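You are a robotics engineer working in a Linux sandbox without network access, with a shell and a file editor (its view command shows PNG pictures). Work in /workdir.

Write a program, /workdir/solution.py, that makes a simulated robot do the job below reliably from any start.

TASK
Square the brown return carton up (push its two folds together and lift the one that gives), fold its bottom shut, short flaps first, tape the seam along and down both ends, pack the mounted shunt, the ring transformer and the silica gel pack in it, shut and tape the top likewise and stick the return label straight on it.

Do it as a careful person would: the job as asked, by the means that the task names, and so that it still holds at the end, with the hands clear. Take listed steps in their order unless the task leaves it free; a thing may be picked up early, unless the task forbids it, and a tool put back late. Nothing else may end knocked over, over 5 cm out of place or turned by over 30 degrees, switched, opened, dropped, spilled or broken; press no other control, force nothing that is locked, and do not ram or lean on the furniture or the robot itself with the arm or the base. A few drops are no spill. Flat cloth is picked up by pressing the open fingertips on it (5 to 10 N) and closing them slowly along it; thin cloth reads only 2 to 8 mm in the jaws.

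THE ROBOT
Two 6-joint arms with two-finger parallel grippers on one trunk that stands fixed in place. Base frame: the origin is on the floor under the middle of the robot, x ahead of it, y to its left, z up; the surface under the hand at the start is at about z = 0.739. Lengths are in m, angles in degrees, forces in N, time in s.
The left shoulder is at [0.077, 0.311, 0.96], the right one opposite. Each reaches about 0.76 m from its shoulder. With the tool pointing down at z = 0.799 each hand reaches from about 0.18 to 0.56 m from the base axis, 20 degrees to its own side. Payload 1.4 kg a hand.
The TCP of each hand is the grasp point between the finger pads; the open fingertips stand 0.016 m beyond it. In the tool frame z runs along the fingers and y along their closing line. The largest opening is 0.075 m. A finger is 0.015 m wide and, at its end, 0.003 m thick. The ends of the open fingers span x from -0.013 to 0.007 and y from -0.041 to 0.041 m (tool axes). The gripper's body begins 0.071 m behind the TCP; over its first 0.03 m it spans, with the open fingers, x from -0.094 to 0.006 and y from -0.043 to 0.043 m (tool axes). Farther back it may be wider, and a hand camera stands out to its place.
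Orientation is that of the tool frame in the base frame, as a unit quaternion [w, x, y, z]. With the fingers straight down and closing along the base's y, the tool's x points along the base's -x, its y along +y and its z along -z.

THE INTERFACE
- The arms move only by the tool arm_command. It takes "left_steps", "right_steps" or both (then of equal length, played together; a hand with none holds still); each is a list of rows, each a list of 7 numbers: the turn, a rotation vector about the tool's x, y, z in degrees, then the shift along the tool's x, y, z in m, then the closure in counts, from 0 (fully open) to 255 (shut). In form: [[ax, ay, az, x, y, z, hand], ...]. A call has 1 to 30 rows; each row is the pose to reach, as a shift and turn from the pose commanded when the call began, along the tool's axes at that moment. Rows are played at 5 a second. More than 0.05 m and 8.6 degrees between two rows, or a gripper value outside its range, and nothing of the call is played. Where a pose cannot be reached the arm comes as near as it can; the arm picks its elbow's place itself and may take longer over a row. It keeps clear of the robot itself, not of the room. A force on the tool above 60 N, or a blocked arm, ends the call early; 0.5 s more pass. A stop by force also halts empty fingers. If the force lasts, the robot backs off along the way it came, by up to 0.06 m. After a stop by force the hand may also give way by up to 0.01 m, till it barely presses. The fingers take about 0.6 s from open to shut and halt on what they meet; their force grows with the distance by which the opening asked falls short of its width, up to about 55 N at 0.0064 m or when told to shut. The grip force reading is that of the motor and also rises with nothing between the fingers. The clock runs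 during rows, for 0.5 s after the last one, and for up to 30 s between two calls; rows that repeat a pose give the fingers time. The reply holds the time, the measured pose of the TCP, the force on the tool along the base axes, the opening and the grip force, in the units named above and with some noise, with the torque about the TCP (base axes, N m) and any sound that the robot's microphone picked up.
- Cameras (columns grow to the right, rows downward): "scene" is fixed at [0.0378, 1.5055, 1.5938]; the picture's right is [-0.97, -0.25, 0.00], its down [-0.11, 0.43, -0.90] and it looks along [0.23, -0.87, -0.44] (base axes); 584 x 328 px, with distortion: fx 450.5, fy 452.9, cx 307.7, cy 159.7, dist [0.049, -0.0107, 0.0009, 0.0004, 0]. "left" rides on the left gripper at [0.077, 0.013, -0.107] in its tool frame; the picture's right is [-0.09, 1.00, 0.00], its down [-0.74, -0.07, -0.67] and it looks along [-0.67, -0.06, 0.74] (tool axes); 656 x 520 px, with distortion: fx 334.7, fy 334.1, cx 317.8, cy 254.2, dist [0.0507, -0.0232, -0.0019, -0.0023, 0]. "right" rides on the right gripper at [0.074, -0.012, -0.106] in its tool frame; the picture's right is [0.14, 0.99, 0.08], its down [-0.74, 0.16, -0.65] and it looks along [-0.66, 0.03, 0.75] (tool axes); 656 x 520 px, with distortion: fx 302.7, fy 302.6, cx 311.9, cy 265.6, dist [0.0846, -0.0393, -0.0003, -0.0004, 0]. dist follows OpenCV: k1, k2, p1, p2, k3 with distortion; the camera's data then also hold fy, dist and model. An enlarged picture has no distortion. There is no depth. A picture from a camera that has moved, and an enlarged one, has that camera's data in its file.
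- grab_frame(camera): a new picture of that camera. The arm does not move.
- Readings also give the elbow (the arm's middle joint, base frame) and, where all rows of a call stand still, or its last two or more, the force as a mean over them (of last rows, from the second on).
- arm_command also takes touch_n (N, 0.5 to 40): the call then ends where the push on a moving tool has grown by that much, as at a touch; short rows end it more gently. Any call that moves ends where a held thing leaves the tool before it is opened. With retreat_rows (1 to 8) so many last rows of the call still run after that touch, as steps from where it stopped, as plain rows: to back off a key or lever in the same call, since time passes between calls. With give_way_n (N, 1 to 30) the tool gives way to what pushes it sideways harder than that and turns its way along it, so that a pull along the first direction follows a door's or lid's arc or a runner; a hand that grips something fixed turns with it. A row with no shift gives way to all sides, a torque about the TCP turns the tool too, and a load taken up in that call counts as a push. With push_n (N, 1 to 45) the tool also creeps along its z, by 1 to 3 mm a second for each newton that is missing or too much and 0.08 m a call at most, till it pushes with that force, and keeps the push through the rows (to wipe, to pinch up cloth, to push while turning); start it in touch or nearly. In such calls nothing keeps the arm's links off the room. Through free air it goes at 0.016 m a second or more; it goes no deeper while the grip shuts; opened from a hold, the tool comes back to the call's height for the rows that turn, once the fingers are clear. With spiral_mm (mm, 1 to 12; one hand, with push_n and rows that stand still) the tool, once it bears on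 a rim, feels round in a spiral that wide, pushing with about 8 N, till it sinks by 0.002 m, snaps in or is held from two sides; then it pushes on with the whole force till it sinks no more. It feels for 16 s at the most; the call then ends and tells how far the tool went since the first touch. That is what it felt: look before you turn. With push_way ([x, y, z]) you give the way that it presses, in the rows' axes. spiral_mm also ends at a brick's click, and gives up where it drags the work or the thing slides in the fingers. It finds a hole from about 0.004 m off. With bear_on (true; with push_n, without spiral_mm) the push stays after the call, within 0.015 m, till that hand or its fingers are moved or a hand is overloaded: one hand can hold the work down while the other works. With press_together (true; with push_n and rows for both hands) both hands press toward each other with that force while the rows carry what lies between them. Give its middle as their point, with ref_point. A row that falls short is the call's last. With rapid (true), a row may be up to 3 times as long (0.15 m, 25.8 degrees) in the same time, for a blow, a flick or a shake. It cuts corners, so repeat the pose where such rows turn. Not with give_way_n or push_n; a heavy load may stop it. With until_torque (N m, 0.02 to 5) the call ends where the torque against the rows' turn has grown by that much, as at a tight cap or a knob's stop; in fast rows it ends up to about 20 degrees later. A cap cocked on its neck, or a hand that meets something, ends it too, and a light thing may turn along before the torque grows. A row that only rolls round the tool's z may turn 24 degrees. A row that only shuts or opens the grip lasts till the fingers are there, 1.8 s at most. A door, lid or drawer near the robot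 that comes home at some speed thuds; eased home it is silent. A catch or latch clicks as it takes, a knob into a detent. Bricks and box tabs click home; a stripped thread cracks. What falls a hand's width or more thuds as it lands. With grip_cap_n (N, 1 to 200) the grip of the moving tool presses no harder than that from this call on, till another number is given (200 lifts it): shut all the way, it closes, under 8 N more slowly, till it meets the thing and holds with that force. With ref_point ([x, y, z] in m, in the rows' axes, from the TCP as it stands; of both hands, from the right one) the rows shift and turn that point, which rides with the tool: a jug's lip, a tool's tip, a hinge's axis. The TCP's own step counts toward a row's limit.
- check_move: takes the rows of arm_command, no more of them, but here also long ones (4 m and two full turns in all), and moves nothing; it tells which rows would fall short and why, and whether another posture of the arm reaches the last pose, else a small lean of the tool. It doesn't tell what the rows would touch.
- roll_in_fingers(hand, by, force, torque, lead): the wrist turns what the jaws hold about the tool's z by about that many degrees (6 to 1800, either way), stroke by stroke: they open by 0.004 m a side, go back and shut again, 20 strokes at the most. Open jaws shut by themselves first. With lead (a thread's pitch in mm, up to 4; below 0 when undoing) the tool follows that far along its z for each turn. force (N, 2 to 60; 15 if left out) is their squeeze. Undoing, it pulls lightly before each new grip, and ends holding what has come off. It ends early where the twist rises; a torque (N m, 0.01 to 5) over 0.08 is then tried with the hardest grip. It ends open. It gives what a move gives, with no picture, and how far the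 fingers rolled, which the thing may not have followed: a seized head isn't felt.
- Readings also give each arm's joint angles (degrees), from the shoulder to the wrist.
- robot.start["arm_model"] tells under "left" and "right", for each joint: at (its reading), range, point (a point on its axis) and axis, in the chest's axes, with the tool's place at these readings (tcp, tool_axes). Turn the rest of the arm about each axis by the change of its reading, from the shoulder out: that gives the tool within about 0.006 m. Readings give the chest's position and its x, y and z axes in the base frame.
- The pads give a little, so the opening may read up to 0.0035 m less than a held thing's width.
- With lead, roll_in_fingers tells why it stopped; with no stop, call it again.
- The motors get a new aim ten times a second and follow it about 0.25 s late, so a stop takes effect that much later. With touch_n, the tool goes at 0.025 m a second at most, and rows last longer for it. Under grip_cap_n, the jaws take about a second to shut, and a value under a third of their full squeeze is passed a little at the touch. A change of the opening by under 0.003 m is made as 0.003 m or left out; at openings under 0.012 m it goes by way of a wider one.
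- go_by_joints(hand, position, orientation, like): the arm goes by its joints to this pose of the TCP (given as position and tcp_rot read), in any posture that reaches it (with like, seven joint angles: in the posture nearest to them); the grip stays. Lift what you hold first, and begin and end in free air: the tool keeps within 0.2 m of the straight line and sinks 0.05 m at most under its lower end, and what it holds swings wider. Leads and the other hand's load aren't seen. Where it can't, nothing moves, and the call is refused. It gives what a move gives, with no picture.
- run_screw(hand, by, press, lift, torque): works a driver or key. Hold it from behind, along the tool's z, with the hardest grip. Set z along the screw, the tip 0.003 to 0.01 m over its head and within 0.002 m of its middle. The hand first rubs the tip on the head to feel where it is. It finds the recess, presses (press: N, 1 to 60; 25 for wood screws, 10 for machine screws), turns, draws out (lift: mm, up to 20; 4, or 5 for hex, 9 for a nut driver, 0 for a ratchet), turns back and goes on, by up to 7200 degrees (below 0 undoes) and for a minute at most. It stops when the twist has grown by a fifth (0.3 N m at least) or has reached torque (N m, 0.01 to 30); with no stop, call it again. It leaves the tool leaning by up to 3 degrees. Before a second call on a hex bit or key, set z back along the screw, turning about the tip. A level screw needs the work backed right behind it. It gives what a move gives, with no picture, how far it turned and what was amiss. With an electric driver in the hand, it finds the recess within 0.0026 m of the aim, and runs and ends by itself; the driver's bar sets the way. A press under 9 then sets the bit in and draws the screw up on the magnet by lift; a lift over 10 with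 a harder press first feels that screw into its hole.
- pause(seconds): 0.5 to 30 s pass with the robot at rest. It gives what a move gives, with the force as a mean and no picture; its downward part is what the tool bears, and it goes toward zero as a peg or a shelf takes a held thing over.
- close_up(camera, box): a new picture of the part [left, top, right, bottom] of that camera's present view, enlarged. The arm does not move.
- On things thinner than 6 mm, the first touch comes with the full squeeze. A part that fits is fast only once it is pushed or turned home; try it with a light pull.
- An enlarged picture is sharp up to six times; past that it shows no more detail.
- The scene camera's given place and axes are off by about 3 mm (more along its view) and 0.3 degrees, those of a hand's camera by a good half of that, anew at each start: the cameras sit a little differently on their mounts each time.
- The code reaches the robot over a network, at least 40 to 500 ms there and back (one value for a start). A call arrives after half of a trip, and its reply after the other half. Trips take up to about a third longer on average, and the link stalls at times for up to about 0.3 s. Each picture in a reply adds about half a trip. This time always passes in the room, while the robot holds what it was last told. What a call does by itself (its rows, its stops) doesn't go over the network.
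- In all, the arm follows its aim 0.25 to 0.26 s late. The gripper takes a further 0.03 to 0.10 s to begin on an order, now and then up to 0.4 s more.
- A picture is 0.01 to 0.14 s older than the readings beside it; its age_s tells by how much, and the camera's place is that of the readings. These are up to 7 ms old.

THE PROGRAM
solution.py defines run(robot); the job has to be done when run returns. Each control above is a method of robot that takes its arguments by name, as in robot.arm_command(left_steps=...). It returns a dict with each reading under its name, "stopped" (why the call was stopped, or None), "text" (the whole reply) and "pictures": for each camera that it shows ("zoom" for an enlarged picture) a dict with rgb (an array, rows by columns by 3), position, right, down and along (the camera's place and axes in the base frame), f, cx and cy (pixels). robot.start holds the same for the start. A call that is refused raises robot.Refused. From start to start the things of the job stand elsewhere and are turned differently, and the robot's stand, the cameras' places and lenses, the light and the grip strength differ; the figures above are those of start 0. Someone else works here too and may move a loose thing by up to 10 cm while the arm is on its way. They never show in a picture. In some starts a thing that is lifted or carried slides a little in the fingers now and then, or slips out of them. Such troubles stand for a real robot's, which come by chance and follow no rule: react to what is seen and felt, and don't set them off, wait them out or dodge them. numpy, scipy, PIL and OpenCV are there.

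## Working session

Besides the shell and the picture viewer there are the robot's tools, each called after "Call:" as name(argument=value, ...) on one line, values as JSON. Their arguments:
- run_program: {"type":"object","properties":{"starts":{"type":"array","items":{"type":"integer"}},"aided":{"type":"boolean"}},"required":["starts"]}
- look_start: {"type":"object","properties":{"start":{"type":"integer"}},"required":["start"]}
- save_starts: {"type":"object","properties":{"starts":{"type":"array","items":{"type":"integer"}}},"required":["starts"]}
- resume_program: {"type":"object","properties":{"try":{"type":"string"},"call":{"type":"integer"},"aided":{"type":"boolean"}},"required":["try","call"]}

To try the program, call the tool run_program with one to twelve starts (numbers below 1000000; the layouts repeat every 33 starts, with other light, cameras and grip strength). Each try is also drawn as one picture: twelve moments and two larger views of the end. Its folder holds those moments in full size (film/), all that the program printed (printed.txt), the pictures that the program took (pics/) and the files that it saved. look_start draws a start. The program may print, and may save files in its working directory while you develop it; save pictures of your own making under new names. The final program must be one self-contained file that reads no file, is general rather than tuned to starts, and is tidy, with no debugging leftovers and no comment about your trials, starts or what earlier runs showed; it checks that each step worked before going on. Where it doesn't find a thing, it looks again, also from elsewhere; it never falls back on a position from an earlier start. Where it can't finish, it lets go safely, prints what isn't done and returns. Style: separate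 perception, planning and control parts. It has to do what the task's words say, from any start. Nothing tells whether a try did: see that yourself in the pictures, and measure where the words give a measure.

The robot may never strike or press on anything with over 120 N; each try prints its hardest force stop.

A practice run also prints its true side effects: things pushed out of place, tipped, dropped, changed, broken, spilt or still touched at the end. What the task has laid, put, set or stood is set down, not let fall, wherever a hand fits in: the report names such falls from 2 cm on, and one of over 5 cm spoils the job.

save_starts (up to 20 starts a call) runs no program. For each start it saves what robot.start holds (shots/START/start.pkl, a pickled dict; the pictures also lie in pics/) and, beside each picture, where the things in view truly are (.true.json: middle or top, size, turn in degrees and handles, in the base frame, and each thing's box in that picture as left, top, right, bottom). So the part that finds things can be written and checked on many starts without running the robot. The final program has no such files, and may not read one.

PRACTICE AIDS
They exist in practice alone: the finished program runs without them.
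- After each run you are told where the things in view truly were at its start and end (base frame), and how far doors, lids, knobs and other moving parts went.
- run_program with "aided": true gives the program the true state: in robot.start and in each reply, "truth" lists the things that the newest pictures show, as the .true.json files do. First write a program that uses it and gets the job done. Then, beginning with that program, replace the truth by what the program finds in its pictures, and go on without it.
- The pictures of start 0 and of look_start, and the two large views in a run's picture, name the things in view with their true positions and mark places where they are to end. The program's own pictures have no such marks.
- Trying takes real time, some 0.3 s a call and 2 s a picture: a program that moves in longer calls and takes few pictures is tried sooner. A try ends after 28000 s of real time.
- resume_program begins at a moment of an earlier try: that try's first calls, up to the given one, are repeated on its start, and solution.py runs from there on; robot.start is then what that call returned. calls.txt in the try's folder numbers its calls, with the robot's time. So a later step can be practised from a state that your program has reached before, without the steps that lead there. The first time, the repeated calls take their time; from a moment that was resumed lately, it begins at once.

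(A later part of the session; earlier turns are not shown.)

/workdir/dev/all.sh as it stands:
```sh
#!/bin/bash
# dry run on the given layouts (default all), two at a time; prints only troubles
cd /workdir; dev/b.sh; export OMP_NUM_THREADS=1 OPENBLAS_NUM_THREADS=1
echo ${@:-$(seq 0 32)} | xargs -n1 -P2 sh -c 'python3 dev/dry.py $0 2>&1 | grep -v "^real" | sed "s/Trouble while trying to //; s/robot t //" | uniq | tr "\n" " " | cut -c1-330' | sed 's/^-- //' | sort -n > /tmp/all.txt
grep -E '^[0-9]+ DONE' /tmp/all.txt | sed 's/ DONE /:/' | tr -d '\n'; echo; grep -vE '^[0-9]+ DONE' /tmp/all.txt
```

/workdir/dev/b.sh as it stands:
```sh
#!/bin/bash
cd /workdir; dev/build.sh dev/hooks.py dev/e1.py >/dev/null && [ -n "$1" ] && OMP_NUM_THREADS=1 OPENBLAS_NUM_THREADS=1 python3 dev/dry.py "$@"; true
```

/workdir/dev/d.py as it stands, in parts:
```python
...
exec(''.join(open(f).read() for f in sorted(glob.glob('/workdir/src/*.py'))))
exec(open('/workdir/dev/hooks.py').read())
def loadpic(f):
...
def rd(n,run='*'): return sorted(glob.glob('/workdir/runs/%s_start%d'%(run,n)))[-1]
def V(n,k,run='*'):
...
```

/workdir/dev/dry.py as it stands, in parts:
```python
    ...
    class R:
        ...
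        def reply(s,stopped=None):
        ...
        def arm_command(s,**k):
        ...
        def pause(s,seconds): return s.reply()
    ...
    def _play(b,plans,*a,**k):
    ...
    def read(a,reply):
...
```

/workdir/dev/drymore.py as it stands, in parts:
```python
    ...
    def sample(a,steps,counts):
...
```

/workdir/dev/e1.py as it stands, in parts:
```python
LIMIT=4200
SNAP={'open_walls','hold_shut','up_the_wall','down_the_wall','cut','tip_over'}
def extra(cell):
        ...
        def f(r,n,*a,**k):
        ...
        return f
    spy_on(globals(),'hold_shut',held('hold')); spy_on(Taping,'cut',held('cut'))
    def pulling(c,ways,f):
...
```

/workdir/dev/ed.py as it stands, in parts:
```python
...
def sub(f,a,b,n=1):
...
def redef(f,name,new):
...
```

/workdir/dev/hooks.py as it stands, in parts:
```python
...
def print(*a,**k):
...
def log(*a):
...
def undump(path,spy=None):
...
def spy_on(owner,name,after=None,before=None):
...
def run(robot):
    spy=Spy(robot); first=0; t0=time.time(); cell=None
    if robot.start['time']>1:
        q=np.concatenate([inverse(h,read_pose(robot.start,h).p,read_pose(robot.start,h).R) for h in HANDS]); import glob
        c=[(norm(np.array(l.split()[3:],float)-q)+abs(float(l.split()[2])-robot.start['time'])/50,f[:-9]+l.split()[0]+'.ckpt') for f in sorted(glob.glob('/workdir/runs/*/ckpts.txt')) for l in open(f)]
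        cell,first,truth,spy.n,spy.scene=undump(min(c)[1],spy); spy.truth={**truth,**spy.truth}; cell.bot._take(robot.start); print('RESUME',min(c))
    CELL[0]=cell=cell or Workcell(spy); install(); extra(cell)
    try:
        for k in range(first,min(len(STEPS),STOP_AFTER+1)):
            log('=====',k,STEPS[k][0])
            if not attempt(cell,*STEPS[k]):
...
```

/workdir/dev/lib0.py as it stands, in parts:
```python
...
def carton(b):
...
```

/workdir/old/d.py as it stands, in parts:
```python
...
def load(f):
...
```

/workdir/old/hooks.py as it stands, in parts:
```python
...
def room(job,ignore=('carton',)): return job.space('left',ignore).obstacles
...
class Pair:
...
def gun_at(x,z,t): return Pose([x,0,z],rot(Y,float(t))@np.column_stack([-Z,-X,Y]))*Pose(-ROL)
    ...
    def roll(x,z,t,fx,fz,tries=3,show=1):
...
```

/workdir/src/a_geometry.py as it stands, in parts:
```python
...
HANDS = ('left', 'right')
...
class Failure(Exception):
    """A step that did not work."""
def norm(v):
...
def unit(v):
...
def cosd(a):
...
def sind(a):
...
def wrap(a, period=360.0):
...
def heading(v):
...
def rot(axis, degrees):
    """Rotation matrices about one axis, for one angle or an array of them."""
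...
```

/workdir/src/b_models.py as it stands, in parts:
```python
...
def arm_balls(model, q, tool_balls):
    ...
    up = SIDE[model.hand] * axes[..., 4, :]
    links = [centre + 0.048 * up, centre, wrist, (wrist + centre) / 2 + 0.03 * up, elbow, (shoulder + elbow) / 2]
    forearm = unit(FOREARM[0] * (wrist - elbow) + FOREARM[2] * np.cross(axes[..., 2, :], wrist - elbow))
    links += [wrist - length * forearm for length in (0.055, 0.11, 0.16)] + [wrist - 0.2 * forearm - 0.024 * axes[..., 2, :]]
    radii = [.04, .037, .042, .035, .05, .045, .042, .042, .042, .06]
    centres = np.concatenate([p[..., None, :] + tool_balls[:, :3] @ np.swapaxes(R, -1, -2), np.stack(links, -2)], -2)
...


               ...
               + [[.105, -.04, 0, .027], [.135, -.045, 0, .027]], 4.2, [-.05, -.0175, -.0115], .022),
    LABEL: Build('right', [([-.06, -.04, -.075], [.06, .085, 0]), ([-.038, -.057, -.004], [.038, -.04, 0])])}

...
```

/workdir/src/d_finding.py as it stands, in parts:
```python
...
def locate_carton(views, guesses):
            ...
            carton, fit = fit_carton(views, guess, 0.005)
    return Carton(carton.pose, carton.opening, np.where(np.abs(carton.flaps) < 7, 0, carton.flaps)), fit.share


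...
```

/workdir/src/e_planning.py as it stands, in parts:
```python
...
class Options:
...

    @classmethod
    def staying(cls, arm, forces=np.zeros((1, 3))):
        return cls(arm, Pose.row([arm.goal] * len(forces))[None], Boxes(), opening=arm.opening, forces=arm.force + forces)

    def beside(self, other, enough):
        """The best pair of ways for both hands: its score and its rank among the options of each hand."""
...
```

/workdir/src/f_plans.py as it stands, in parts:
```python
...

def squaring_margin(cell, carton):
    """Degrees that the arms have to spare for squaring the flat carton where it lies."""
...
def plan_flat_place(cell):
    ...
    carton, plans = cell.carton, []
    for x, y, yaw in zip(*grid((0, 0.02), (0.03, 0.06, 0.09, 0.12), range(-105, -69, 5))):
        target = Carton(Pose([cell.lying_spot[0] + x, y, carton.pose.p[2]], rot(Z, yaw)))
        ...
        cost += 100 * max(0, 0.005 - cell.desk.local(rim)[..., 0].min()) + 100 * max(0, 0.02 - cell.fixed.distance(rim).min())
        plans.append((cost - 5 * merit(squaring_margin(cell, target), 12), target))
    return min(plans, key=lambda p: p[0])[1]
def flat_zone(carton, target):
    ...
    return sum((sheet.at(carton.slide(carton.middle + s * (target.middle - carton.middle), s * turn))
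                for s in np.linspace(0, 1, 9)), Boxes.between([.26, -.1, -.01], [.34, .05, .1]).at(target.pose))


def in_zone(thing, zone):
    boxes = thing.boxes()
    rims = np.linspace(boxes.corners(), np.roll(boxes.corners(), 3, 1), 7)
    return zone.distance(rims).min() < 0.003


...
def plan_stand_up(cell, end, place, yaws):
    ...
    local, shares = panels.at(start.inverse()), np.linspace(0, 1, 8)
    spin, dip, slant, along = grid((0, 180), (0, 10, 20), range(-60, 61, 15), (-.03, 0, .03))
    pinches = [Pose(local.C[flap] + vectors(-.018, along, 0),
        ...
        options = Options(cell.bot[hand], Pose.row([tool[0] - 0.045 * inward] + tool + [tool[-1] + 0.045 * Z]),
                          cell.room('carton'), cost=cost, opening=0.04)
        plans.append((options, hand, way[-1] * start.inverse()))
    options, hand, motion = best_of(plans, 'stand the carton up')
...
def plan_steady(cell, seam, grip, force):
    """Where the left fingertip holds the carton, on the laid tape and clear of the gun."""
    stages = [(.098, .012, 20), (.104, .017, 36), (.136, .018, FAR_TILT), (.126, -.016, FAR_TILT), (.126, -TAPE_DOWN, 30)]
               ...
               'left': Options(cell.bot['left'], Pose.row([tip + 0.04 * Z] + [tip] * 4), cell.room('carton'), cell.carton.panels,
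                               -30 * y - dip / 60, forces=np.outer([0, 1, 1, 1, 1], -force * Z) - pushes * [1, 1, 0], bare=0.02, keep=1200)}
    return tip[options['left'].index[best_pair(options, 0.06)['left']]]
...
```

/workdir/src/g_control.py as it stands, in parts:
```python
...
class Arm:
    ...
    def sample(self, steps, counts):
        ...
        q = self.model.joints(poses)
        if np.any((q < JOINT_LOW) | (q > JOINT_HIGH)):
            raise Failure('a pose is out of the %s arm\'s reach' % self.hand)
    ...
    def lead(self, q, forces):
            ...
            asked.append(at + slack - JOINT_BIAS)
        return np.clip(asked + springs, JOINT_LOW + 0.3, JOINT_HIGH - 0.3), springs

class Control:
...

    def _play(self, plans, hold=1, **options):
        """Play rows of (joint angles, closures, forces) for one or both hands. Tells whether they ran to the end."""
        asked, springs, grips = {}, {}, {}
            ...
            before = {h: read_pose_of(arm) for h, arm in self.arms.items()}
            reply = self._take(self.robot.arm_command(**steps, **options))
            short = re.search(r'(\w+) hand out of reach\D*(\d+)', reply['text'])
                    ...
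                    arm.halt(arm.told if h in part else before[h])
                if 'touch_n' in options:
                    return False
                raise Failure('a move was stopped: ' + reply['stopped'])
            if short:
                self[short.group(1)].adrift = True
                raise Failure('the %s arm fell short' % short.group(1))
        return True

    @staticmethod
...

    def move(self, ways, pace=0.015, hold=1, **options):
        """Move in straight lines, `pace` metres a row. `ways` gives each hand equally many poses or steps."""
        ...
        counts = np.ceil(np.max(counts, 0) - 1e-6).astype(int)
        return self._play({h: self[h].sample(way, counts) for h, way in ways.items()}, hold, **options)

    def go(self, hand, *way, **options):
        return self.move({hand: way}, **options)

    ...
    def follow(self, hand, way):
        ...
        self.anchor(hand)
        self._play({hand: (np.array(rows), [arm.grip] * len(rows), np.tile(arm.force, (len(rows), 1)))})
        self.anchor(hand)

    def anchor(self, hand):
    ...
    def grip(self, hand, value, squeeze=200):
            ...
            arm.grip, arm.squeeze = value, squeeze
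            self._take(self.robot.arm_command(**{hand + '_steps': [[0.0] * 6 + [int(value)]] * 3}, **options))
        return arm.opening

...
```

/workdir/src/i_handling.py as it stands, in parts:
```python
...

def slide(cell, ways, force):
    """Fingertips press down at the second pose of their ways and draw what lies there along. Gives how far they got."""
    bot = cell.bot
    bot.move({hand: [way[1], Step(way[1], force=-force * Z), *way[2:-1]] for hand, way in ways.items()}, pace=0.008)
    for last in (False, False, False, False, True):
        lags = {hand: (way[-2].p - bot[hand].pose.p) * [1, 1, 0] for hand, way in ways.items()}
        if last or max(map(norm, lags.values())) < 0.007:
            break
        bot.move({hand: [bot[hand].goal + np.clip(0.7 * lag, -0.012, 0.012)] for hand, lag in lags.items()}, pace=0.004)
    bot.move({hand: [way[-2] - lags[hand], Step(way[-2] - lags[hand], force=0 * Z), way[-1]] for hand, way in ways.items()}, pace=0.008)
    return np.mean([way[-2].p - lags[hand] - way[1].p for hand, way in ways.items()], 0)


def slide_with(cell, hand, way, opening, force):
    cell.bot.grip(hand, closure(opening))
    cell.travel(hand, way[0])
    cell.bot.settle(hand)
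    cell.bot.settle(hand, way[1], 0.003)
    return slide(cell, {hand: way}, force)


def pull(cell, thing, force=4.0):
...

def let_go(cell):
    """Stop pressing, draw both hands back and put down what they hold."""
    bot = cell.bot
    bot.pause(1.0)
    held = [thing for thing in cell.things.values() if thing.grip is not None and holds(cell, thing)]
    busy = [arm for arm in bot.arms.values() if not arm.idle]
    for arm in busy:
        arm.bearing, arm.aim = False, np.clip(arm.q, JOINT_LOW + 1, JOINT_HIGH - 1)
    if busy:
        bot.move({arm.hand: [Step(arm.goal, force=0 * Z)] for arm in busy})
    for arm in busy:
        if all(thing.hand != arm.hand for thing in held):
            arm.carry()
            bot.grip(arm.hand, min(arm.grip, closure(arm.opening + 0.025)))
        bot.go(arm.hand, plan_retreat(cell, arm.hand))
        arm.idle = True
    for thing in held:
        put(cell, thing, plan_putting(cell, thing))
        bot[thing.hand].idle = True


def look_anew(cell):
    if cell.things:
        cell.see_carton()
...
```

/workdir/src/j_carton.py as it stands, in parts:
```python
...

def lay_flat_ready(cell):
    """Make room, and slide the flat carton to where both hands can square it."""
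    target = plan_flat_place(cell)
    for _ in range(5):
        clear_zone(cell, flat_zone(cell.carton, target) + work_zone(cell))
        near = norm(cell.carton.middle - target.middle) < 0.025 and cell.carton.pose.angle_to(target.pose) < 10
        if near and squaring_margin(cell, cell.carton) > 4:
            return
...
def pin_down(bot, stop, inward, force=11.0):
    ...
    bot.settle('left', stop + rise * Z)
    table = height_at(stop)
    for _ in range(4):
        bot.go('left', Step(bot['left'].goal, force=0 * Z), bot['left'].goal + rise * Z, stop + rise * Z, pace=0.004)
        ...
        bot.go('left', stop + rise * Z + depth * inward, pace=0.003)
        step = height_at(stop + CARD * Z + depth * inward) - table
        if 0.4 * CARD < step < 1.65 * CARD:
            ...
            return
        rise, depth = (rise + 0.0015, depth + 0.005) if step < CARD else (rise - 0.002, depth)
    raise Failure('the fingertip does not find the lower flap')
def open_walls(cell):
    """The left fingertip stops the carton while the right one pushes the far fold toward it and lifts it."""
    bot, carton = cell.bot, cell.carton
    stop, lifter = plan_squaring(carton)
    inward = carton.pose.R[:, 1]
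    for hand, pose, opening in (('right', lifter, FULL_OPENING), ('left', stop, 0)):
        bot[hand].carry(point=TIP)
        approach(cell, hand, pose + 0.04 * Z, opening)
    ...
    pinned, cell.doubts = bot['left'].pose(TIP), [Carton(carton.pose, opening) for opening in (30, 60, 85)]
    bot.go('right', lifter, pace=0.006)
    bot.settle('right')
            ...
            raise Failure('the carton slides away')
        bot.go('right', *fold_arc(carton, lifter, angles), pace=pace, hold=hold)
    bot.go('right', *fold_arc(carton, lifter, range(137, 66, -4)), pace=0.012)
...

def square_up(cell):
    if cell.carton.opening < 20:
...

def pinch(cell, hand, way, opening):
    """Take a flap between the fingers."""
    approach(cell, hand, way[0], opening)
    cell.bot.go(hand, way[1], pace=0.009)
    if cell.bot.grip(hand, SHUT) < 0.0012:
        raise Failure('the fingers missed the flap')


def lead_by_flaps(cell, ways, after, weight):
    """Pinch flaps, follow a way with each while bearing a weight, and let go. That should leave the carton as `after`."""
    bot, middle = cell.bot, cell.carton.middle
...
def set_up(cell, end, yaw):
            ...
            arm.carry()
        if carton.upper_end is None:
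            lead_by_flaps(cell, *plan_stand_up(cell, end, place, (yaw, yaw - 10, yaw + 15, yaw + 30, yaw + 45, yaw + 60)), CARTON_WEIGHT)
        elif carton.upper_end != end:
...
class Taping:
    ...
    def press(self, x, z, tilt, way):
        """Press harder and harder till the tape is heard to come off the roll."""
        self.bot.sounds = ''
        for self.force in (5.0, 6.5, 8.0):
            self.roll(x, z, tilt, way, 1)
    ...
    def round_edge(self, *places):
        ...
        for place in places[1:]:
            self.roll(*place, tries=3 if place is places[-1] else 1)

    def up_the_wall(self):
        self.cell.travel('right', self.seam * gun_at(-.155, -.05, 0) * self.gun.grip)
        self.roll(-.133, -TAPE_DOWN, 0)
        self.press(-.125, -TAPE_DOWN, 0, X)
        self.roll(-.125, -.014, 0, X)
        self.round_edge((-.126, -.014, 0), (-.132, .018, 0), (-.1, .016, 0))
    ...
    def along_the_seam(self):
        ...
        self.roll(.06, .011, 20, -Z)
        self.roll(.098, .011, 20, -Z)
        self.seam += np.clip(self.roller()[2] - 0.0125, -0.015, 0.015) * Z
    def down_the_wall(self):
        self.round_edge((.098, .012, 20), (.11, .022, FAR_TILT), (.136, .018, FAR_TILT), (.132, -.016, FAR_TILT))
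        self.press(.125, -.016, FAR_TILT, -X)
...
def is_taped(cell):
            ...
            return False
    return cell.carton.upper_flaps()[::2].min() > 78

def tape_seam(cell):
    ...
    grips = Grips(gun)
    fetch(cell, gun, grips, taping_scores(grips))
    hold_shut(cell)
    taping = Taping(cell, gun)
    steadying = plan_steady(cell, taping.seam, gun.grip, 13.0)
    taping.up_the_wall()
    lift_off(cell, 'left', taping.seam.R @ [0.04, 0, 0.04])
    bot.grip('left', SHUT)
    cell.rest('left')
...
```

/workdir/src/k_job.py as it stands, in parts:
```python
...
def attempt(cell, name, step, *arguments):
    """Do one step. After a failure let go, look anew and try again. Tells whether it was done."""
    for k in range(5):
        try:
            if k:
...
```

```bash
cd /workdir && cat > /tmp/e.py <<'EOF'
exec(open('/workdir/dev/ed.py').read())
# control
redef('g','touch','')
sub('g',"""                if 'touch_n' in options:
                    return False
""","")
sub('g','''                raise Failure('the %s arm fell short' % short.group(1))
        return True
''','''                raise Failure('the %s arm fell short' % short.group(1))
''')
sub('g','''    def _play(self, plans, hold=1, **options):
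        """Play rows of (joint angles, closures, forces) for one or both hands. Tells whether they ran to the end."""''','''    def _play(self, plans, hold=1):
        """Play rows of (joint angles, closures, forces) for one or both hands."""''')
sub('g','self.robot.arm_command(**steps, **options)','self.robot.arm_command(**steps)')
sub('g','def move(self, ways, pace=0.015, hold=1, **options):','def move(self, ways, pace=0.015, hold=1):')
sub('g','        return self._play({h: self[h].sample(way, counts) for h, way in ways.items()}, hold, **options)','        self._play({h: self[h].sample(way, counts) for h, way in ways.items()}, hold)')
sub('g','        return self.move({hand: way}, **options)','        self.move({hand: way}, **options)')
sub('g','if np.any((q < JOINT_LOW) | (q > JOINT_HIGH)):','if np.any((q < JOINT_LOW - 3) | (q > JOINT_HIGH + 3)):')
sub('g','JOINT_LOW + 0.3, JOINT_HIGH - 0.3','JOINT_LOW + 1, JOINT_HIGH - 1')
sub('g','''(len(rows), 1)))})
        self.anchor(hand)''','''(len(rows), 1)))})
        arm.adrift |= norm(arm.pose.p - arm.goal.p) > 0.015
        self.anchor(hand)''')
sub('g','''            self._take(self.robot.arm_command(**{hand + '_steps': [[0.0] * 6 + [int(value)]] * 3}, **options))
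''','''            reply = self._take(self.robot.arm_command(**{hand + '_steps': [[0.0] * 6 + [int(value)]] * 3}, **options))
            if 'out of reach' in reply['text']:
                arm.halt(read_pose(reply, hand))
''')
redef('e','staying','')
sub('e','''    @classmethod
    def beside''','''    def beside''')
# wrist motor
sub('b','links = [centre + 0.048 * up, centre,','links = [centre + 0.04 * up, centre + 0.072 * up, centre,')
sub('b','radii = [.04, .037,','radii = [.034, .032, .037,')
# shut flaps
sub('d','''    return Carton(carton.pose, carton.opening, np.where(np.abs(carton.flaps) < 7, 0, carton.flaps)), fit.share''',
'''    shut = np.repeat(carton.flaps.reshape(2, 4)[:, ::2].min(1) > 75, 4)
    return Carton(carton.pose, carton.opening, np.select([shut, np.abs(carton.flaps) < 7], [90, 0], carton.flaps)), fit.share''')
sub('j','return cell.carton.upper_flaps()[::2].min() > 78','return cell.carton.upper_flaps().min() > 75')
# let go
redef('i','let_go','''
def let_go(cell):
    """Stop pressing, draw both hands back as far as they can go, and put down what they hold."""
    bot = cell.bot
    bot.pause(1.0)
    held = [thing for thing in cell.things.values() if thing.grip is not None and holds(cell, thing)]
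    busy = [arm for arm in bot.arms.values() if not arm.idle]
    for arm in busy:
        arm.bearing, arm.aim = False, np.clip(arm.q, JOINT_LOW + 4, JOINT_HIGH - 4)
    if busy:
        with contextlib.suppress(Failure):
            bot.move({arm.hand: [Step(arm.goal, force=0 * Z)] for arm in busy})
    for arm in busy:
        if all(thing.hand != arm.hand for thing in held):
            arm.carry()
            bot.grip(arm.hand, min(arm.grip, closure(arm.opening + 0.025)))
        with contextlib.suppress(Failure):
            bot.go(arm.hand, Step(plan_retreat(cell, arm.hand), force=0 * Z))
        arm.idle = True
    for thing in held:
        put(cell, thing, plan_putting(cell, thing))
        bot[thing.hand].idle = True
''')
sub('k','for k in range(5):\n        try:','for k in range(8):\n        try:')
# pinch
redef('j','pinch','''
def pinch(cell, hand, way, opening):
    """Take a flap between the fingers. If they find none, they go back the way they came."""
    approach(cell, hand, way[0], opening)
    cell.bot.go(hand, way[1], pace=0.009)
    if not 0.3 * CARD < cell.bot.grip(hand, SHUT) < 2 * CARD:
        cell.bot.grip(hand, closure(max(opening, cell.bot[hand].opening + 0.015)))
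        cell.bot.go(hand, way[0])
        raise Failure('the fingers missed the flap')
''')
# pin down
sub('j','step = height_at(stop + CARD * Z + depth * inward) - table','step = height_at(stop + CARD * Z + (depth + 0.008) * inward) - table')
sub('j','(rise + 0.0015, depth + 0.005) if step < CARD else (rise - 0.002, depth)','(rise + 0.0015, depth + 0.008) if step < CARD else (rise - 0.002, depth)')
sub('j','''    table = height_at(stop)
    for _ in range(4):''','''    table = height_at(stop)
    for _ in range(3):''')
# steady
sub('f','''-30 * y - dip / 60, forces''','''-30 * y - dip / 60 + 2 * ramp(np.abs(tip.R[:, 2, 1]), 0.5, 0.2),
                               forces''')
sub('f','''"""Where the left fingertip holds the carton, on the laid tape and clear of the gun."""''','''"""Where the left fingertip holds the carton: on the laid tape, clear of the gun, and not on its slippery narrow edge."""''')
EOF
python3 /tmp/e.py && grep -n "def ramp" -A3 src/a_geometry.py && cat dev/b.sh dev/all.sh dev/build.sh && cat dev/dry.py dev/drymore.py
```

```text
(no output)
```

```bash
cd /workdir && grep -n "ramp" -A2 src/[abc]_*.py | head -12; cat dev/b.sh dev/all.sh dev/build.sh; cat dev/dry.py dev/drymore.py; sed -n '/^class Boxes/,$p' src/a_geometry.py | head -60
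```

```text
src/c_vision.py:80:        self.card = (ramp(along, .4, .7) * ramp(along, 1.9, 1.6) * ramp(off, .16, .1)).astype(np.float32)
src/c_vision.py-81-
src/c_vision.py-82-
src/c_vision.py:83:def ramp(value, zero, one):
src/c_vision.py-84-    return np.clip((value - zero) / (one - zero), 0, 1)
src/c_vision.py-85-
#!/bin/bash
cd /workdir; dev/build.sh dev/hooks.py dev/e1.py >/dev/null && [ -n "$1" ] && OMP_NUM_THREADS=1 OPENBLAS_NUM_THREADS=1 python3 dev/dry.py "$@"; true
#!/bin/bash
# dry run on the given layouts (default all), two at a time; prints only troubles
cd /workdir; dev/b.sh; export OMP_NUM_THREADS=1 OPENBLAS_NUM_THREADS=1
echo ${@:-$(seq 0 32)} | xargs -n1 -P2 sh -c 'python3 dev/dry.py $0 2>&1 | grep -v "^real" | sed "s/Trouble while trying to //; s/robot t //" | uniq | tr "\n" " " | cut -c1-330' | sed 's/^-- //' | sort -n > /tmp/all.txt
grep -E '^[0-9]+ DONE' /tmp/all.txt | sed 's/ DONE /:/' | tr -d '\n'; echo; grep -vE '^[0-9]+ DONE' /tmp/all.txt
#!/bin/bash
cd /workdir; cat src/*.py > solution.py; for f in "$@"; do cat $f >> solution.py; done; python3 -m py_compile solution.py && echo built
# kinematic dry run of solution.py (reach and python errors only): dry.py start [start...]
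import sys,re,os,pickle,glob,json,shutil,numpy as np
os.environ['OMP_NUM_THREADS']='1'
src=open(os.environ.get('SOL','/workdir/solution.py')).read()
for n in map(int,sys.argv[1:]):
    G={'__name__':'sol'}; exec(compile(src,'solution.py','exec'),G); globals().update({k:v for k,v in G.items() if k[0]!='_' and k not in('n','G','src')})
    d='/tmp/dry/%d'%n; shutil.rmtree(d,ignore_errors=True); os.makedirs(d); os.chdir(d); T=json.load(open('/workdir/dev/layouts.json'))[str(n)]
    class R:
        class Refused(Exception): pass
        def __init__(s):
            s.s0=pickle.load(open('/workdir/shots/%d/start.pkl'%n,'rb')); s.t=0
            s.p={h:read_pose(s.s0,h) for h in HANDS}; s.w={h:.075 for h in s.p}; s.start=s.reply(); s.start['pictures']=s.s0['pictures']
        def reply(s,stopped=None):
            o={'stopped':stopped,'time':s.t,'text':'','pictures':{}}
            for h,p in s.p.items():
                q=Rotation.from_matrix(p.R).as_quat(); o.update({h+'_position':p.p,h+'_tcp_rot':q[[3,0,1,2]],h+'_force':[0,0,0],h+'_moment':[0,0,0],h+'_grip_width':max(s.w[h],.002),h+'_grip_force':0})
            return o
        def arm_command(s,**k):
            for h in s.p:
                if h+'_steps' in k:
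                    rows=k[h+'_steps']; i=len(rows)//4 if 'touch_n' in k else len(rows)-1; r=rows[i]; s.p[h]=s.p[h]*Pose(r[3:6],turn_matrix(r[:3])); s.w[h]=.075*(1-r[6]/255)
            s.t+=len(rows)*.2+.8; return s.reply('stopped in row %d as was asked'%(i+1) if 'touch_n' in k else None)
        def pause(s,seconds): return s.reply()
        def go_by_joints(s,**k): return s.reply()
    rng=np.random.default_rng(n)
    def survey(c):
        c.table=T['table']; P=lambda k,z:Pose([*T[k][:2],c.table+z],rot(Z,T[k][2]))
        c.carton=Carton(P('carton',.002)); c.rest(*HANDS); desk=P('desk',0); c.lay_out(desk,.6,desk*Pose([.46,0,0],LEAFLET_TILT))
        for k in BUILDS: c.things[k]=Thing(k,P(k,LOOKS[k].level))
    def see_carton(c,*a,**k):
        c.carton=c.carton.moved(c.carton.slide(c.carton.middle+rng.normal(0,.004,3),rng.normal(0,1.5))); c.doubts=[]; return [c.carton_view(h) for h in HANDS]
    play=Control._play
    def _play(b,plans,*a,**k):
        r=play(b,plans,*a,**k)
        for h in plans: b[h].q=b[h].aim
        return r
    def read(a,reply):
        if a.q is None: p=read_pose(reply,a.hand); a.q=inverse(a.hand,p.p,p.R)
        a.opening,a.felt=reply[a.hand+'_grip_width'],np.zeros(3)
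    class V: pass
    Control._play=_play; Arm.read=read; Control.look=lambda *a:V()
    Workcell.survey=survey; Workcell.see_carton=see_carton; Workcell.glance=lambda c,t:True; Workcell.check_carton=lambda c,h:None
    Workcell.see=lambda c,t:c.watch(t.hand,t.pose.p,.32)
    Workcell.find_inside=lambda c,t:c.watch(t.hand,carton_floor(c).p,.38) and True
    def find_label(c):
        top=seam_of(c.carton); [c.watch(h,top.p,.3) for h in HANDS]; c.nl=getattr(c,'nl',0)+1; return top*Pose(.031*Y,rot(Z,90)) if c.nl>1 else None
    G['find_label']=find_label
    G['check_hold']=lambda *a:None; G['is_taped']=lambda *a:True; G['STEPS']=(('find',survey),)+STEPS[1:]
    exec(open('/workdir/dev/drymore.py').read())
    print('--',n,end=' '); r=R(); G['run'](r); print('robot t %.0f'%r.t,flush=True)
if os.environ.get('DBG'):
    fw=Space.find_way
    def find_way(s,a,b,*k):
        try: return fw(s,a,b,*k)
        except Failure:
            c,r=arm_balls(s.model,np.array([a,b]),s.tool_balls)
            print('NOWAY',a.round(),b.round(),s.clearance(np.array([a,b])),(s.obstacles.distance(c)-r).min(1),(s.obstacles.distance(c)-r).argmin(1),s.model.tool(b).p,s.model.tool(b).R[:,2]); raise
    Space.find_way=find_way
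    sm=Arm.sample
    def sample(a,steps,counts):
        try: return sm(a,steps,counts)
        except Failure:
            print('REACH',[(f.name,f.lineno) for f in __import__('traceback').extract_stack()[-5:-1]],a.aim.round(),a.model.joints([s.pose for s in steps]).round()); raise
    Arm.sample=sample
class Boxes:
    """Oriented boxes: centres, axes and half sizes."""

    def __init__(self, centres=(), axes=(), halves=()):
        self.C, self.H = np.reshape(centres, (-1, 3)), np.reshape(halves, (-1, 3))
        self.R = np.reshape(axes, (-1, 3, 3))

    @staticmethod
    def between(low, high):
        return Boxes(np.add(low, high) / 2, np.eye(3), np.subtract(high, low) / 2)

    def __add__(self, other):
        return Boxes(*(np.concatenate(pair) for pair in ((self.C, other.C), (self.R, other.R), (self.H, other.H))))

    def __getitem__(self, index):
        return Boxes(self.C[index], self.R[index], self.H[index])

    def __len__(self):
        return len(self.C)

    def at(self, pose):
        return Boxes(pose(self.C), pose.R @ self.R, self.H)

    def points(self, index, local):
        """Places given by box number and by coordinates from -1 to 1."""
        return self.C[index] + np.einsum('nij,nj->ni', self.R[index], local * self.H[index])

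    def corners(self):
        return self.C[:, None] + (corners(-np.ones(3), np.ones(3)) * self.H[:, None]) @ self.R.transpose(0, 2, 1)

    def distance(self, points):
        """Signed distance of points from the nearest box."""
        best = np.full(points.shape[:-1], np.inf)
        for c, R, h in zip(self.C, self.R, self.H):
            d = np.abs((points - c) @ R) - h
            best = np.minimum(best, norm(np.maximum(d, 0)) + np.minimum(d.max(-1), 0))
        return best

    def cast(self, origin, rays):
        """First hit of each ray: its length, the box, the axis of the face and the face's normal."""
        o = np.einsum('bi,bij->bj', origin - self.C, self.R)
        d = np.einsum('ni,bij->nbj', rays, self.R)
        d = np.where(np.abs(d) < 1e-9, 1e-9, d)
        enter, leave = (-np.sign(d) * self.H - o) / d, (np.sign(d) * self.H - o) / d
        t = enter.max(2)
        t = np.where((t < leave.min(2)) & (t > 0), t, np.inf)
        box, n = t.argmin(1), np.arange(len(rays))
        axis = enter[n, box].argmax(1)
        return t[n, box], box, axis, self.R[box, :, axis] * -np.sign(d[n, box, axis])[:, None]
```

```bash
cd /workdir && cat > dev/tdrag.py <<'EOF'
exec(open('/workdir/dev/d.py').read())
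for n in map(int,sys.argv[1:]):
    L=pickle.load(open(rd(n)+'/log.pkl','rb')); cell=undump(rd(n)+'/1.ckpt')[0]; vs=sorted(int(f[-8:-4]) for f in glob.glob(rd(n)+'/view_*.pkl'))
    st=[l for l in L if 'drag_flat' in l[2] and 'slide' in l[2]]; begins=[b for a,b in zip([None]+st,st) if a is None or b[0]>a[0]+1]
    for e in begins[:4]:
        k=e[0]; a=V(n,max(v for v in vs if v<k))[2]; b=V(n,[v for v in vs if v>k][1])[2]
        print(n,k,*['%s up %s F %s'%(h[0],read_pose(e[4],h).R[2].round(2),np.round(e[4][h+'_force'])) for h in HANDS],'moved',((b.middle-a.middle)*1e3).round()[:2],round(wrap(heading(b.pose.R[:,0])-heading(a.pose.R[:,0]))),
          'slip',*[((b.pose.local(cell.bot[h].model.tool(inverse(h,read_pose(e[4],h).p,read_pose(e[4],h).R))(TIP))-a.pose.local(V(n,max(v for v in vs if v<k))[4][h][0](TIP)))*1e3).round()[:2] for h in HANDS])
EOF
python3 dev/tdrag.py 67 69 70 71 72 74 75 77 87 90 92 94
```

```text
67 71 l up [-0.03  0.01 -1.  ] F [ 4. -2.  4.] r up [ 0.01 -0.02 -1.  ] F [-7. -4.  6.] moved [-1. 27.] 16 slip [-3. -0.] [-0. -1.]
67 174 l up [-0.    0.02 -1.  ] F [ 5. -0.  3.] r up [-0.   -0.04 -1.  ] F [2. 2. 4.] moved [-26.   5.] 11 slip [ 1. -1.] [ 2. -0.]
67 225 l up [-0.03 -0.02 -1.  ] F [ 6. -1.  3.] r up [-0.02  0.04 -1.  ] F [3. 0. 4.] moved [-28.  16.] 8 slip [2. 3.] [0. 1.]
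69 89 l up [-0.04 -0.01 -1.  ] F [-3.  4.  7.] r up [ 0.02  0.12 -0.99] F [4. 4. 4.] moved [ -18. -196.] 3 slip [-44.  13.] [-44.   9.]
70 99 l up [-0.06 -0.03 -1.  ] F [-6.  1.  7.] r up [ 0.03 -0.04 -1.  ] F [ 3. -0.  5.] moved [ 7. -7.] -7 slip [ -1. -10.] [1. 5.]
71 69 l up [ 0.01 -0.05 -1.  ] F [-4.  1.  5.] r up [ 0.   -0.07 -1.  ] F [4. 3. 4.] moved [ 18. -15.] -16 slip [-2. -2.] [ 0. -3.]
72 74 l up [-0.03  0.01 -1.  ] F [ 6. -2.  4.] r up [-0.01  0.   -1.  ] F [-5. -3.  6.] moved [-20.   9.] 12 slip [1. 0.] [-1. -0.]
72 121 l up [-0.   -0.02 -1.  ] F [ 4. -2.  3.] r up [ 0.01  0.03 -1.  ] F [ 3. -1.  5.] moved [-34.  21.] 6 slip [ 3. -2.] [-1.  4.]
74 111 l up [-0.    0.09 -1.  ] F [-8.  3.  5.] r up [ 0.05  0.07 -1.  ] F [-5. -3.  5.] moved [ 130. -104.] -1 slip [-4. -6.] [-4. -9.]
74 267 l up [-0.01 -0.09 -1.  ] F [4. 1. 3.] r up [ 0.02 -0.05 -1.  ] F [5. 1. 4.] moved [-25.   5.] 0 slip [ 1. -3.] [-2. -0.]
75 85 l up [ 0.01  0.04 -1.  ] F [ 5. -3.  3.] r up [-0.02  0.04 -1.  ] F [ 6. -1.  5.] moved [-11.  -1.] -14 slip [1. 2.] [2. 3.]
77 80 l up [ 0.02  0.04 -1.  ] F [4. 0. 4.] r up [-0.05  0.04 -1.  ] F [1. 4. 6.] moved [ 28. -13.] 49 slip [-3.  7.] [ -4. -10.]
87 74 l up [ 0.02 -0.05 -1.  ] F [5. 0. 3.] r up [ 0.01  0.02 -1.  ] F [-6. -1.  6.] moved [ 7. 26.] 27 slip [-1.  1.] [0. 2.]
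90 85 l up [ 0.1   0.09 -0.99] F [-8.  6.  8.] r up [-0.01  0.09 -1.  ] F [-6.  1.  8.] moved [ 6. -4.] -3 slip [23.  7.] [33. 33.]
90 99 l up [ 0.1  -0.05 -0.99] F [-6.  6.  6.] r up [-0.01  0.09 -1.  ] F [-7.  0.  7.] moved [ 5. -5.] 1 slip [15. 10.] [26. 23.]
90 111 l up [-0.    0.08 -1.  ] F [-11.   5.   8.] r up [-0.01  0.09 -1.  ] F [-7.  1.  8.] moved [ 8. -7.] 0 slip [10.  7.] [16. 16.]
90 123 l up [-0.    0.08 -1.  ] F [-11.   4.   7.] r up [-0.01  0.09 -1.  ] F [-7. -0.  8.] moved [ 8. -7.] 0 slip [4. 3.] [10.  8.]
92 85 l up [-0.03  0.04 -1.  ] F [-4.  3.  7.] r up [ 0.01 -0.06 -1.  ] F [1. 4. 5.] moved [  8. -41.] 0 slip [2. 2.] [ 5. -0.]
94 98 l up [ 0.06 -0.07 -1.  ] F [-3.  3.  5.] r up [ 0.02 -0.02 -1.  ] F [3. 4. 5.] moved [  -4. -118.] -3 slip [-1.  1.] [1. 3.]
94 176 l up [ 0.02 -0.06 -1.  ] F [ 4. -2.  2.] r up [-0.01 -0.01 -1.  ] F [4. 2. 6.] moved [-36.  -9.] -6 slip [ 1. -0.] [-0. -1.]
```

```bash
cd /workdir && cat > /tmp/e.py <<'EOF'
exec(open('/workdir/dev/ed.py').read())
redef('i','slide','''
def slide(cell, ways, force):
    """Fingertips press down at the second pose of their ways and draw what lies there along. Gives how far they got.

    They are braced for as much drag as there turns out to be, so that it doesn't tilt them off their pads."""
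    bot, last = cell.bot, len(next(iter(ways.values())).p) - 2
    drags = {hand: 0.35 * force * unit(way[2].p - way[1].p) for hand, way in ways.items()}
    bot.move({hand: [way[1], Step(way[1], force=-force * Z), Step(way[1], force=drags[hand] - force * Z)]
              for hand, way in ways.items()}, pace=0.008)
    for k in [*range(2, last)] + [last] * 4:
        bot.move({hand: [Step(way[k], force=drags[hand] - force * Z)] for hand, way in ways.items()}, pace=0.008)
        lags = {hand: (way[k].p - bot[hand].pose.p) * [1, 1, 0] for hand, way in ways.items()}
        if k == last and max(map(norm, lags.values())) < 0.007:
            break
        for hand, lag in lags.items():
            drag = drags[hand] + 110 * lag
            drags[hand] = drag / max(1, norm(drag) / force)
    bot.move({hand: [Step(way[last] - lags[hand], force=-share * force * Z) for share in (1, 0)] + [way[-1]]
              for hand, way in ways.items()}, pace=0.008)
    return np.mean([way[last].p - lags[hand] - way[1].p for hand, way in ways.items()], 0)
''')
redef('f','squaring_margin','''
def squaring_margin(cell, carton, room):
    """Degrees and millimetres that the arms have to spare for squaring the carton where it lies."""
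    stop, lifter = plan_squaring(carton)
    margins = []
    for hand, way, opening in (('left', [stop, stop + 0.04 * Z], 0),
                               ('right', [lifter + 0.04 * Z, lifter] + fold_arc(carton, lifter, (2, 20, 50, 100, 140)), FULL_OPENING)):
        model = cell.bot[hand].model
        q = model.joints(way)
        margins += [joint_margin(q).min(), 1e3 * Space(model, gripper_balls(opening), room, None).clearance(q).min() - 2]
    return min(margins)
''')
sub('f','grid((0, 0.02), (0.03, 0.06, 0.09, 0.12), range(-105, -69, 5))','grid((-0.02, 0, 0.02), np.arange(0.03, 0.19, 0.03), range(-110, -69, 5))')
sub('f','merit(squaring_margin(cell, target), 12)','merit(squaring_margin(cell, target, cell.fixed + cell.things[LABEL].boxes()), 12)')
sub('f','Boxes.between([.26, -.1, -.01], [.34, .05, .1])','Boxes.between([.26, -.07, -.01], [.385, .09, .1])')
sub('j','squaring_margin(cell, cell.carton) > 4',"squaring_margin(cell, cell.carton, cell.room('carton', 'table')) > 4")
sub('j','''    """The left fingertip stops the carton while the right one pushes the far fold toward it and lifts it."""
    bot, carton = cell.bot, cell.carton
    stop, lifter = plan_squaring(carton)
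    inward = carton.pose.R[:, 1]
    for hand, pose, opening in (('right', lifter, FULL_OPENING), ('left', stop, 0)):''','''    """The left fingertip stops the carton while the right one pushes the far fold toward it and lifts it."""
    bot, carton = cell.bot, cell.carton
    stop, lifter = plan_squaring(carton)
    inward, lifted = carton.pose.R[:, 1], (carton.opening - 8) * (carton.opening > 20)
    entry = lifter + WIDTH * carton.pose.R @ [cosd(lifted) - 1, 0, sind(lifted)]
    for hand, pose, opening in (('right', entry, FULL_OPENING), ('left', stop, 0)):''')
sub('j',"bot.go('right', lifter, pace=0.006)","bot.go('right', entry, pace=0.006)")
sub('j',"*fold_arc(carton, lifter, angles), pace=pace","*fold_arc(carton, lifter, np.maximum(angles, lifted)), pace=pace")
sub('j','''        lay_flat_ready(cell)
        open_walls(cell)
    if cell.carton.opening < 65:
        raise Failure('the carton did not open')
''','''        lay_flat_ready(cell)
    if needs_squaring(cell):
        open_walls(cell)
    if cell.carton.opening < 20 or needs_squaring(cell):
        raise Failure('the carton did not open')
''')
sub('j','''def square_up(cell):''','''def needs_squaring(cell):
    """Tell whether the carton's walls lean too far, and it lies where the hands can open them."""
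    carton = cell.carton
    return carton.opening < 65 and carton.pose.R[2, 2] > 0.9 and squaring_margin(cell, carton, cell.room('carton', 'table')) > 0


def square_up(cell):''')
sub('j','''        if carton.upper_end is None:
            lead_by_flaps''','''        if needs_squaring(cell):
            open_walls(cell)
        elif carton.upper_end is None:
            lead_by_flaps''')
# stand up
sub('f','grid((0, 180), (0, 10, 20), range(-60, 61, 15), (-.03, 0, .03))','grid((0, 180), (0, 10, 20), range(-60, 61, 15), (-.05, -.03, 0, .03, .05))')
sub('f','''                          cell.room('carton'), cost=cost, opening=0.04)
        plans.append((options, hand, way[-1] * start.inverse()))''','''                          cell.room('carton'), [local[np.arange(12) != flap].at(w) for w in way[:1] + way + way[-1:]], cost, 0.04, bare=0)
        plans.append((options, hand, way[-1] * start.inverse()))''')
# taping
sub('j','''    fetch(cell, gun, grips, taping_scores(grips))
    hold_shut(cell)
    taping = Taping(cell, gun)
    steadying = plan_steady(cell, taping.seam, gun.grip, 13.0)
    taping.up_the_wall()
''','''    fetch(cell, gun, grips, taping_scores(grips))
    cell.rest('right')
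    hold_shut(cell)
    taping = Taping(cell, gun)
    taping.up_the_wall()
    steadying = plan_steady(cell, taping.seam, gun.grip, 13.0)
''')
sub('j','''        self.cell.travel('right', self.seam * gun_at(-.155, -.05, 0) * self.gun.grip)
        self.roll(-.133, -TAPE_DOWN, 0)
        self.press(-.125, -TAPE_DOWN, 0, X)
''','''        """Where the roller meets the wall also shows how far the carton slid as its flaps were pressed down."""
        self.cell.travel('right', self.seam * gun_at(-.165, -.05, 0) * self.gun.grip)
        self.roll(-.143, -TAPE_DOWN, 0)
        self.bot.sounds, self.force = '', 5.0
        self.roll(-.125, -TAPE_DOWN, 0, X, 1)
        slid = Pose(np.clip(self.roller()[0] + 0.122, -0.025, 0.015) * self.seam.R[:, 0])
        self.seam, self.cell.carton = slid * self.seam, self.cell.carton.moved(slid)
        self.press(-.125, -TAPE_DOWN, 0, X)
''')
sub('j','''        self.bot.sounds = ''
        for self.force in (5.0, 6.5, 8.0):''','''        for self.force in (5.0, 6.5, 8.0):''')
sub('j','''            self.roll(*place, tries=3 if place is places[-1] else 1)
''','''            self.roll(*place, tries=3 if place is places[-1] else 1)
        self.bot.sounds = ''
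''')
sub('j','self.roll(.098, .011, 20, -Z)','self.roll(.096, .011, 20, -Z)')
sub('j','self.round_edge((.098, .012, 20),','self.round_edge((.096, .012, 20),')
# hooks
sub('/workdir/dev/hooks.py',"print('RESUME',min(c))","print('RESUME',min(c)); loose=min(c)[0]>.5")
sub('/workdir/dev/hooks.py',"t0=time.time(); cell=None","t0=time.time(); cell=None; loose=False")
sub('/workdir/dev/hooks.py',"for l in open(f)]\n","for l in open(f)]\n        if RESUME: c=[(9,RESUME['ckpt'])]\n")
sub('/workdir/dev/hooks.py',"""    try:
        for k in range(first""","""    try:
        if loose:
            for h,a in cell.bot.arms.items(): a.halt(read_pose(robot.start,h)); a.grip=closure(a.opening)
            RESUME.get('fix',lambda c:0)(cell); look_anew(cell)
        for k in range(first""")
sub('/workdir/dev/e1.py',"spy_on(globals(),'hold_shut',held('hold'));","spy_on(globals(),'hold_shut',lambda *a:cell.bot.look('left'));")
sub('/workdir/dev/e1.py',"{'open_walls','hold_shut','up_the_wall','down_the_wall','cut','tip_over'}","{'down_the_wall'}")
EOF
python3 /tmp/e.py && grep -n "^def unit" -A3 src/a_geometry.py && time dev/all.sh
```

```text
26:def unit(v):
27-    v = np.asarray(v, float)
28-    return v / (norm(v)[..., None] + 1e-12)
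29-
0:1584 1:1491 2:1477 3:1484 4:1553 5:1588 6:1529 7:1475 8:1461 9:1495 10:1455 11:1504 12:1455 14:1483 16:1509 17:1477 18:1458 19:1504 20:1471 21:1471 22:1434 24:1495 25:1493 26:1519 27:1594 28:1513 29:1484 30:1419 31:1461 32:1466 
13 square the carton up: the tape gun cannot be brought within reach. DONE 1581 
15 square the carton up: the tape gun cannot be brought within reach. square the carton up: the tape gun cannot be brought within reach. FAILED 1 square the carton up 977 
23 square the carton up: the flat carton does not slide into place. square the carton up: the flat carton does not slide into place. FAILED 1 square the carton up 1066 
real	8m43.842s
user	16m21.879s
sys	0m42.586s
```

```bash
cd /workdir && for n in 13 15 23; do echo "-- $n"; grep -v "CARTON\|GRIP\|>p\|slid\|PAIR" /tmp/dry/$n/log.txt | head -16 | cut -c1-120; done; for n in $(seq 0 32); do echo -n "$n:"; awk '/===== 2/{exit} /FLATPLACE/{$1=$2=$3="";p=$0} /PARK/{k++} /drag_flat/{d++} END{printf "%s p%d d%d\n",p,k,d}' /tmp/dry/$n/log.txt; done | tr -s ' ' | paste - -
```

```text
-- 13
0 t0 ===== 0 find
4 t7 DESK [0.235 0.044 0.732] -9.74999999998031 0.6 leaflet [ 0.689 -0.033  0.732]
5 t7 ===== 1 square the carton up
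5 t7 FLATPLACE [0.464 0.077] -119 [0.47 0.09] -110
5 t7 PARK tape gun [ 0.461 -0.324] 5
11 t20 >set_down tape gun
15 t27 PARK tape gun [ 0.461 -0.324] 5
21 t38 >set_down tape gun
25 t45 PARK tape gun [ 0.461 -0.324] 5
31 t56 >set_down tape gun
35 t63 PARK tape gun [ 0.461 -0.324] 5
41 t74 >set_down tape gun
45 t82 PARK tape gun [ 0.461 -0.324] 5
51 t93 >set_down tape gun
55 t100 PARK tape gun [ 0.461 -0.324] 5
61 t111 >set_down tape gun
-- 15
0 t0 ===== 0 find
4 t6 DESK [0.198 0.03  0.732] -6.749999999986438 0.6 leaflet [ 0.655 -0.024  0.732]
5 t6 ===== 1 square the carton up
5 t6 FLATPLACE [0.378 0.081] -114 [0.45 0.06] -110
5 t6 PARK tape gun [ 0.52 -0.31] 23
11 t20 >set_down tape gun
15 t27 PARK tape gun [ 0.52 -0.31] 23
21 t38 >set_down tape gun
25 t45 PARK tape gun [ 0.52 -0.31] 23
31 t57 >set_down tape gun
35 t64 PARK tape gun [ 0.52 -0.31] 23
41 t75 >set_down tape gun
45 t82 PARK tape gun [ 0.52 -0.31] 23
51 t93 >set_down tape gun
55 t101 PARK tape gun [ 0.52 -0.31] 23
61 t112 >set_down tape gun
-- 23
0 t0 ===== 0 find
4 t6 DESK [0.209 0.043 0.749] -2.249999999995498 0.6 leaflet [0.668 0.024 0.749]
5 t6 ===== 1 square the carton up
5 t6 FLATPLACE [0.469 0.102] -114 [0.47 0.09] -110
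5 t6 PARK tape gun [ 0.631 -0.299] -2
11 t21 >set_down tape gun
15 t28 >drag_flat
27 t56 >drag_flat
37 t80 >drag_flat
47 t106 >drag_flat
57 t131 >drag_flat
67 t161 >let_go
70 t165 FLATPLACE [0.465 0.087] -109 [0.47 0.09] -110
70 t165 >drag_flat
80 t187 >drag_flat
90 t208 >drag_flat
0: [ 0.42 -0.001] -33 [0.47 0.06] -85 p1 d1	1: [0.495 0.048] -122 [0.47 0.09] -110 p0 d1
2: [0.445 0.045] -73 [0.47 0.06] -85 p1 d1	3: [0.505 0.269] -86 [0.47 0.18] -85 p1 d1
4: [0.449 0.084] -79 [0.45 0.18] -80 p1 d1	5: [0.467 0.126] -68 [0.477 0.12 ] -80 p1 d1
6: [0.529 0.043] -118 [0.49 0.03] -110 p1 d1	7: [0.359 0.082] -66 [0.45 0.09] -80 p1 d1
8: [0.34 0.222] -85 [0.45 0.18] -85 p2 d1	9: [0.489 0.125] -80 [0.493 0.18 ] -95 p1 d1
10: [0.438 0.078] -86 [0.45 0.09] -80 p1 d0	11: [0.42 0.14] -88 [0.45 0.15] -90 p1 d1
12: [0.393 0.116] -61 [0.45 0.12] -80 p1 d1	13: [0.471 0.065] -119 [0.45 0.06] -110 p6 d0
14: [0.339 0.001] -9 [0.45 0.06] -85 p2 d2	15: [0.373 0.088] -112 [0.45 0.06] -110 p48 d0
16: [0.468 0.018] -86 [0.47 0.03] -95 p2 d0	17: [0.493 0.054] -95 [0.49 0.06] -95 p1 d0
18: [0.471 0.084] -111 [0.47 0.09] -110 p1 d0	19: [0.384 0.079] -81 [0.45 0.09] -80 p1 d1
20: [0.414 0.092] -3 [0.49 0.15] -85 p1 d2	21: [0.49 0.09] -118 [0.49 0.09] -110 p1 d0
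22: [0.454 0.063] -68 [0.47 0.06] -85 p1 d1	23: [0.475 0.086] -113 [0.47 0.09] -110 p1 d40
24: [0.417 0.166] -84 [0.45 0.18] -85 p1 d1	25: [0.35 0.068] -93 [0.45 0.06] -95 p1 d1
26: [0.465 0.173] -104 [0.47 0.15] -95 p1 d1	27: [ 0.38 -0.09] -78 [0.45 0.03] -85 p4 d1
28: [0.458 0.25 ] -81 [0.45 0.18] -80 p1 d1	29: [0.337 0.128] -64 [0.45 0.06] -105 p1 d1
30: [0.405 0.128] -91 [0.45 0.12] -90 p1 d1	31: [0.514 0.135] -72 [0.49 0.15] -85 p1 d1
32: [ 0.474 -0.024] -98 [0.47 0.12] -100 p1 d1	
```

```bash
cd /workdir && cat > /tmp/e.py <<'EOF'
exec(open('/workdir/dev/ed.py').read())
sub('f','def squaring_margin(cell, carton, room):','def squaring_margin(cell, carton):')
sub('f','''    margins = []
    for hand, way, opening''','''    room, margins = cell.fixed + cell.things[LABEL].boxes(), []
    for hand, way, opening''')
sub('f','target, cell.fixed + cell.things[LABEL].boxes())','target)')
sub('j',", cell.room('carton', 'table')) >",") >",0)
redef('f','in_zone','''
def in_zone(thing, zone):
    balls = thing.balls()
    return (zone.distance(thing.pose(balls[:, :3])) - balls[:, 3]).min() < 0.002
''')
sub('b',"([-.038, -.057, -.004], [.038, -.04, 0])])}","([-.038, -.057, -.004], [.038, -.04, 0])],\n                 [[x, y, -.03, .027] for x in (-.037, 0, .037) for y in (-.025, .02, .062)])}")
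EOF
python3 /tmp/e.py; python3 - <<'EOF'
exec(open('/workdir/dev/d.py').read())
cell=undump('/tmp/dry/23/1.ckpt')[0]
for x,y,yaw in ((.47,.09,-110),(.45,.18,-80),(.47,.03,-95),(.45,.06,-85)):
    c=Carton(Pose([x,y,cell.table+.002],rot(Z,yaw))); stop,l=plan_squaring(c); m=cell.bot['right'].model
    q=m.joints([l+.04*Z,l]+fold_arc(c,l,(2,20,50,100,140))); ce,r=arm_balls(m,q,gripper_balls(.075)); ce=c.pose.local(ce).reshape(-1,3); r=np.tile(r,len(q))
    for h in (.04,.065,.085):
        k=ce[:,2]-r<h; print(yaw,h,(ce[k]-r[k,None]).min(0),(ce[k]+r[k,None]).max(0),end='; ')
    print(squaring_margin(cell,c))
EOF
```

```text
-110 0.04 [ 0.249 -0.037  0.   ] [0.355 0.067 0.048]; -110 0.065 [ 0.24  -0.037  0.   ] [0.362 0.067 0.091]; -110 0.085 [ 0.208 -0.141  0.   ] [0.415 0.067 0.15 ]; 12.772747837750956
-80 0.04 [ 0.249 -0.037  0.   ] [0.355 0.067 0.048]; -80 0.065 [ 0.24  -0.037  0.   ] [0.362 0.067 0.091]; -80 0.085 [ 0.208 -0.141  0.   ] [0.415 0.067 0.15 ]; 18.45348256321992
-95 0.04 [ 0.249 -0.036  0.   ] [0.355 0.068 0.048]; -95 0.065 [ 0.24  -0.036  0.   ] [0.362 0.068 0.091]; -95 0.085 [ 0.208 -0.14   0.   ] [0.415 0.068 0.15 ]; 14.25577883736943
-85 0.04 [ 0.249 -0.036  0.   ] [0.355 0.068 0.048]; -85 0.065 [ 0.24  -0.036  0.   ] [0.362 0.068 0.091]; -85 0.085 [ 0.208 -0.14   0.   ] [0.449 0.116 0.15 ]; 22.68736953239288
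```

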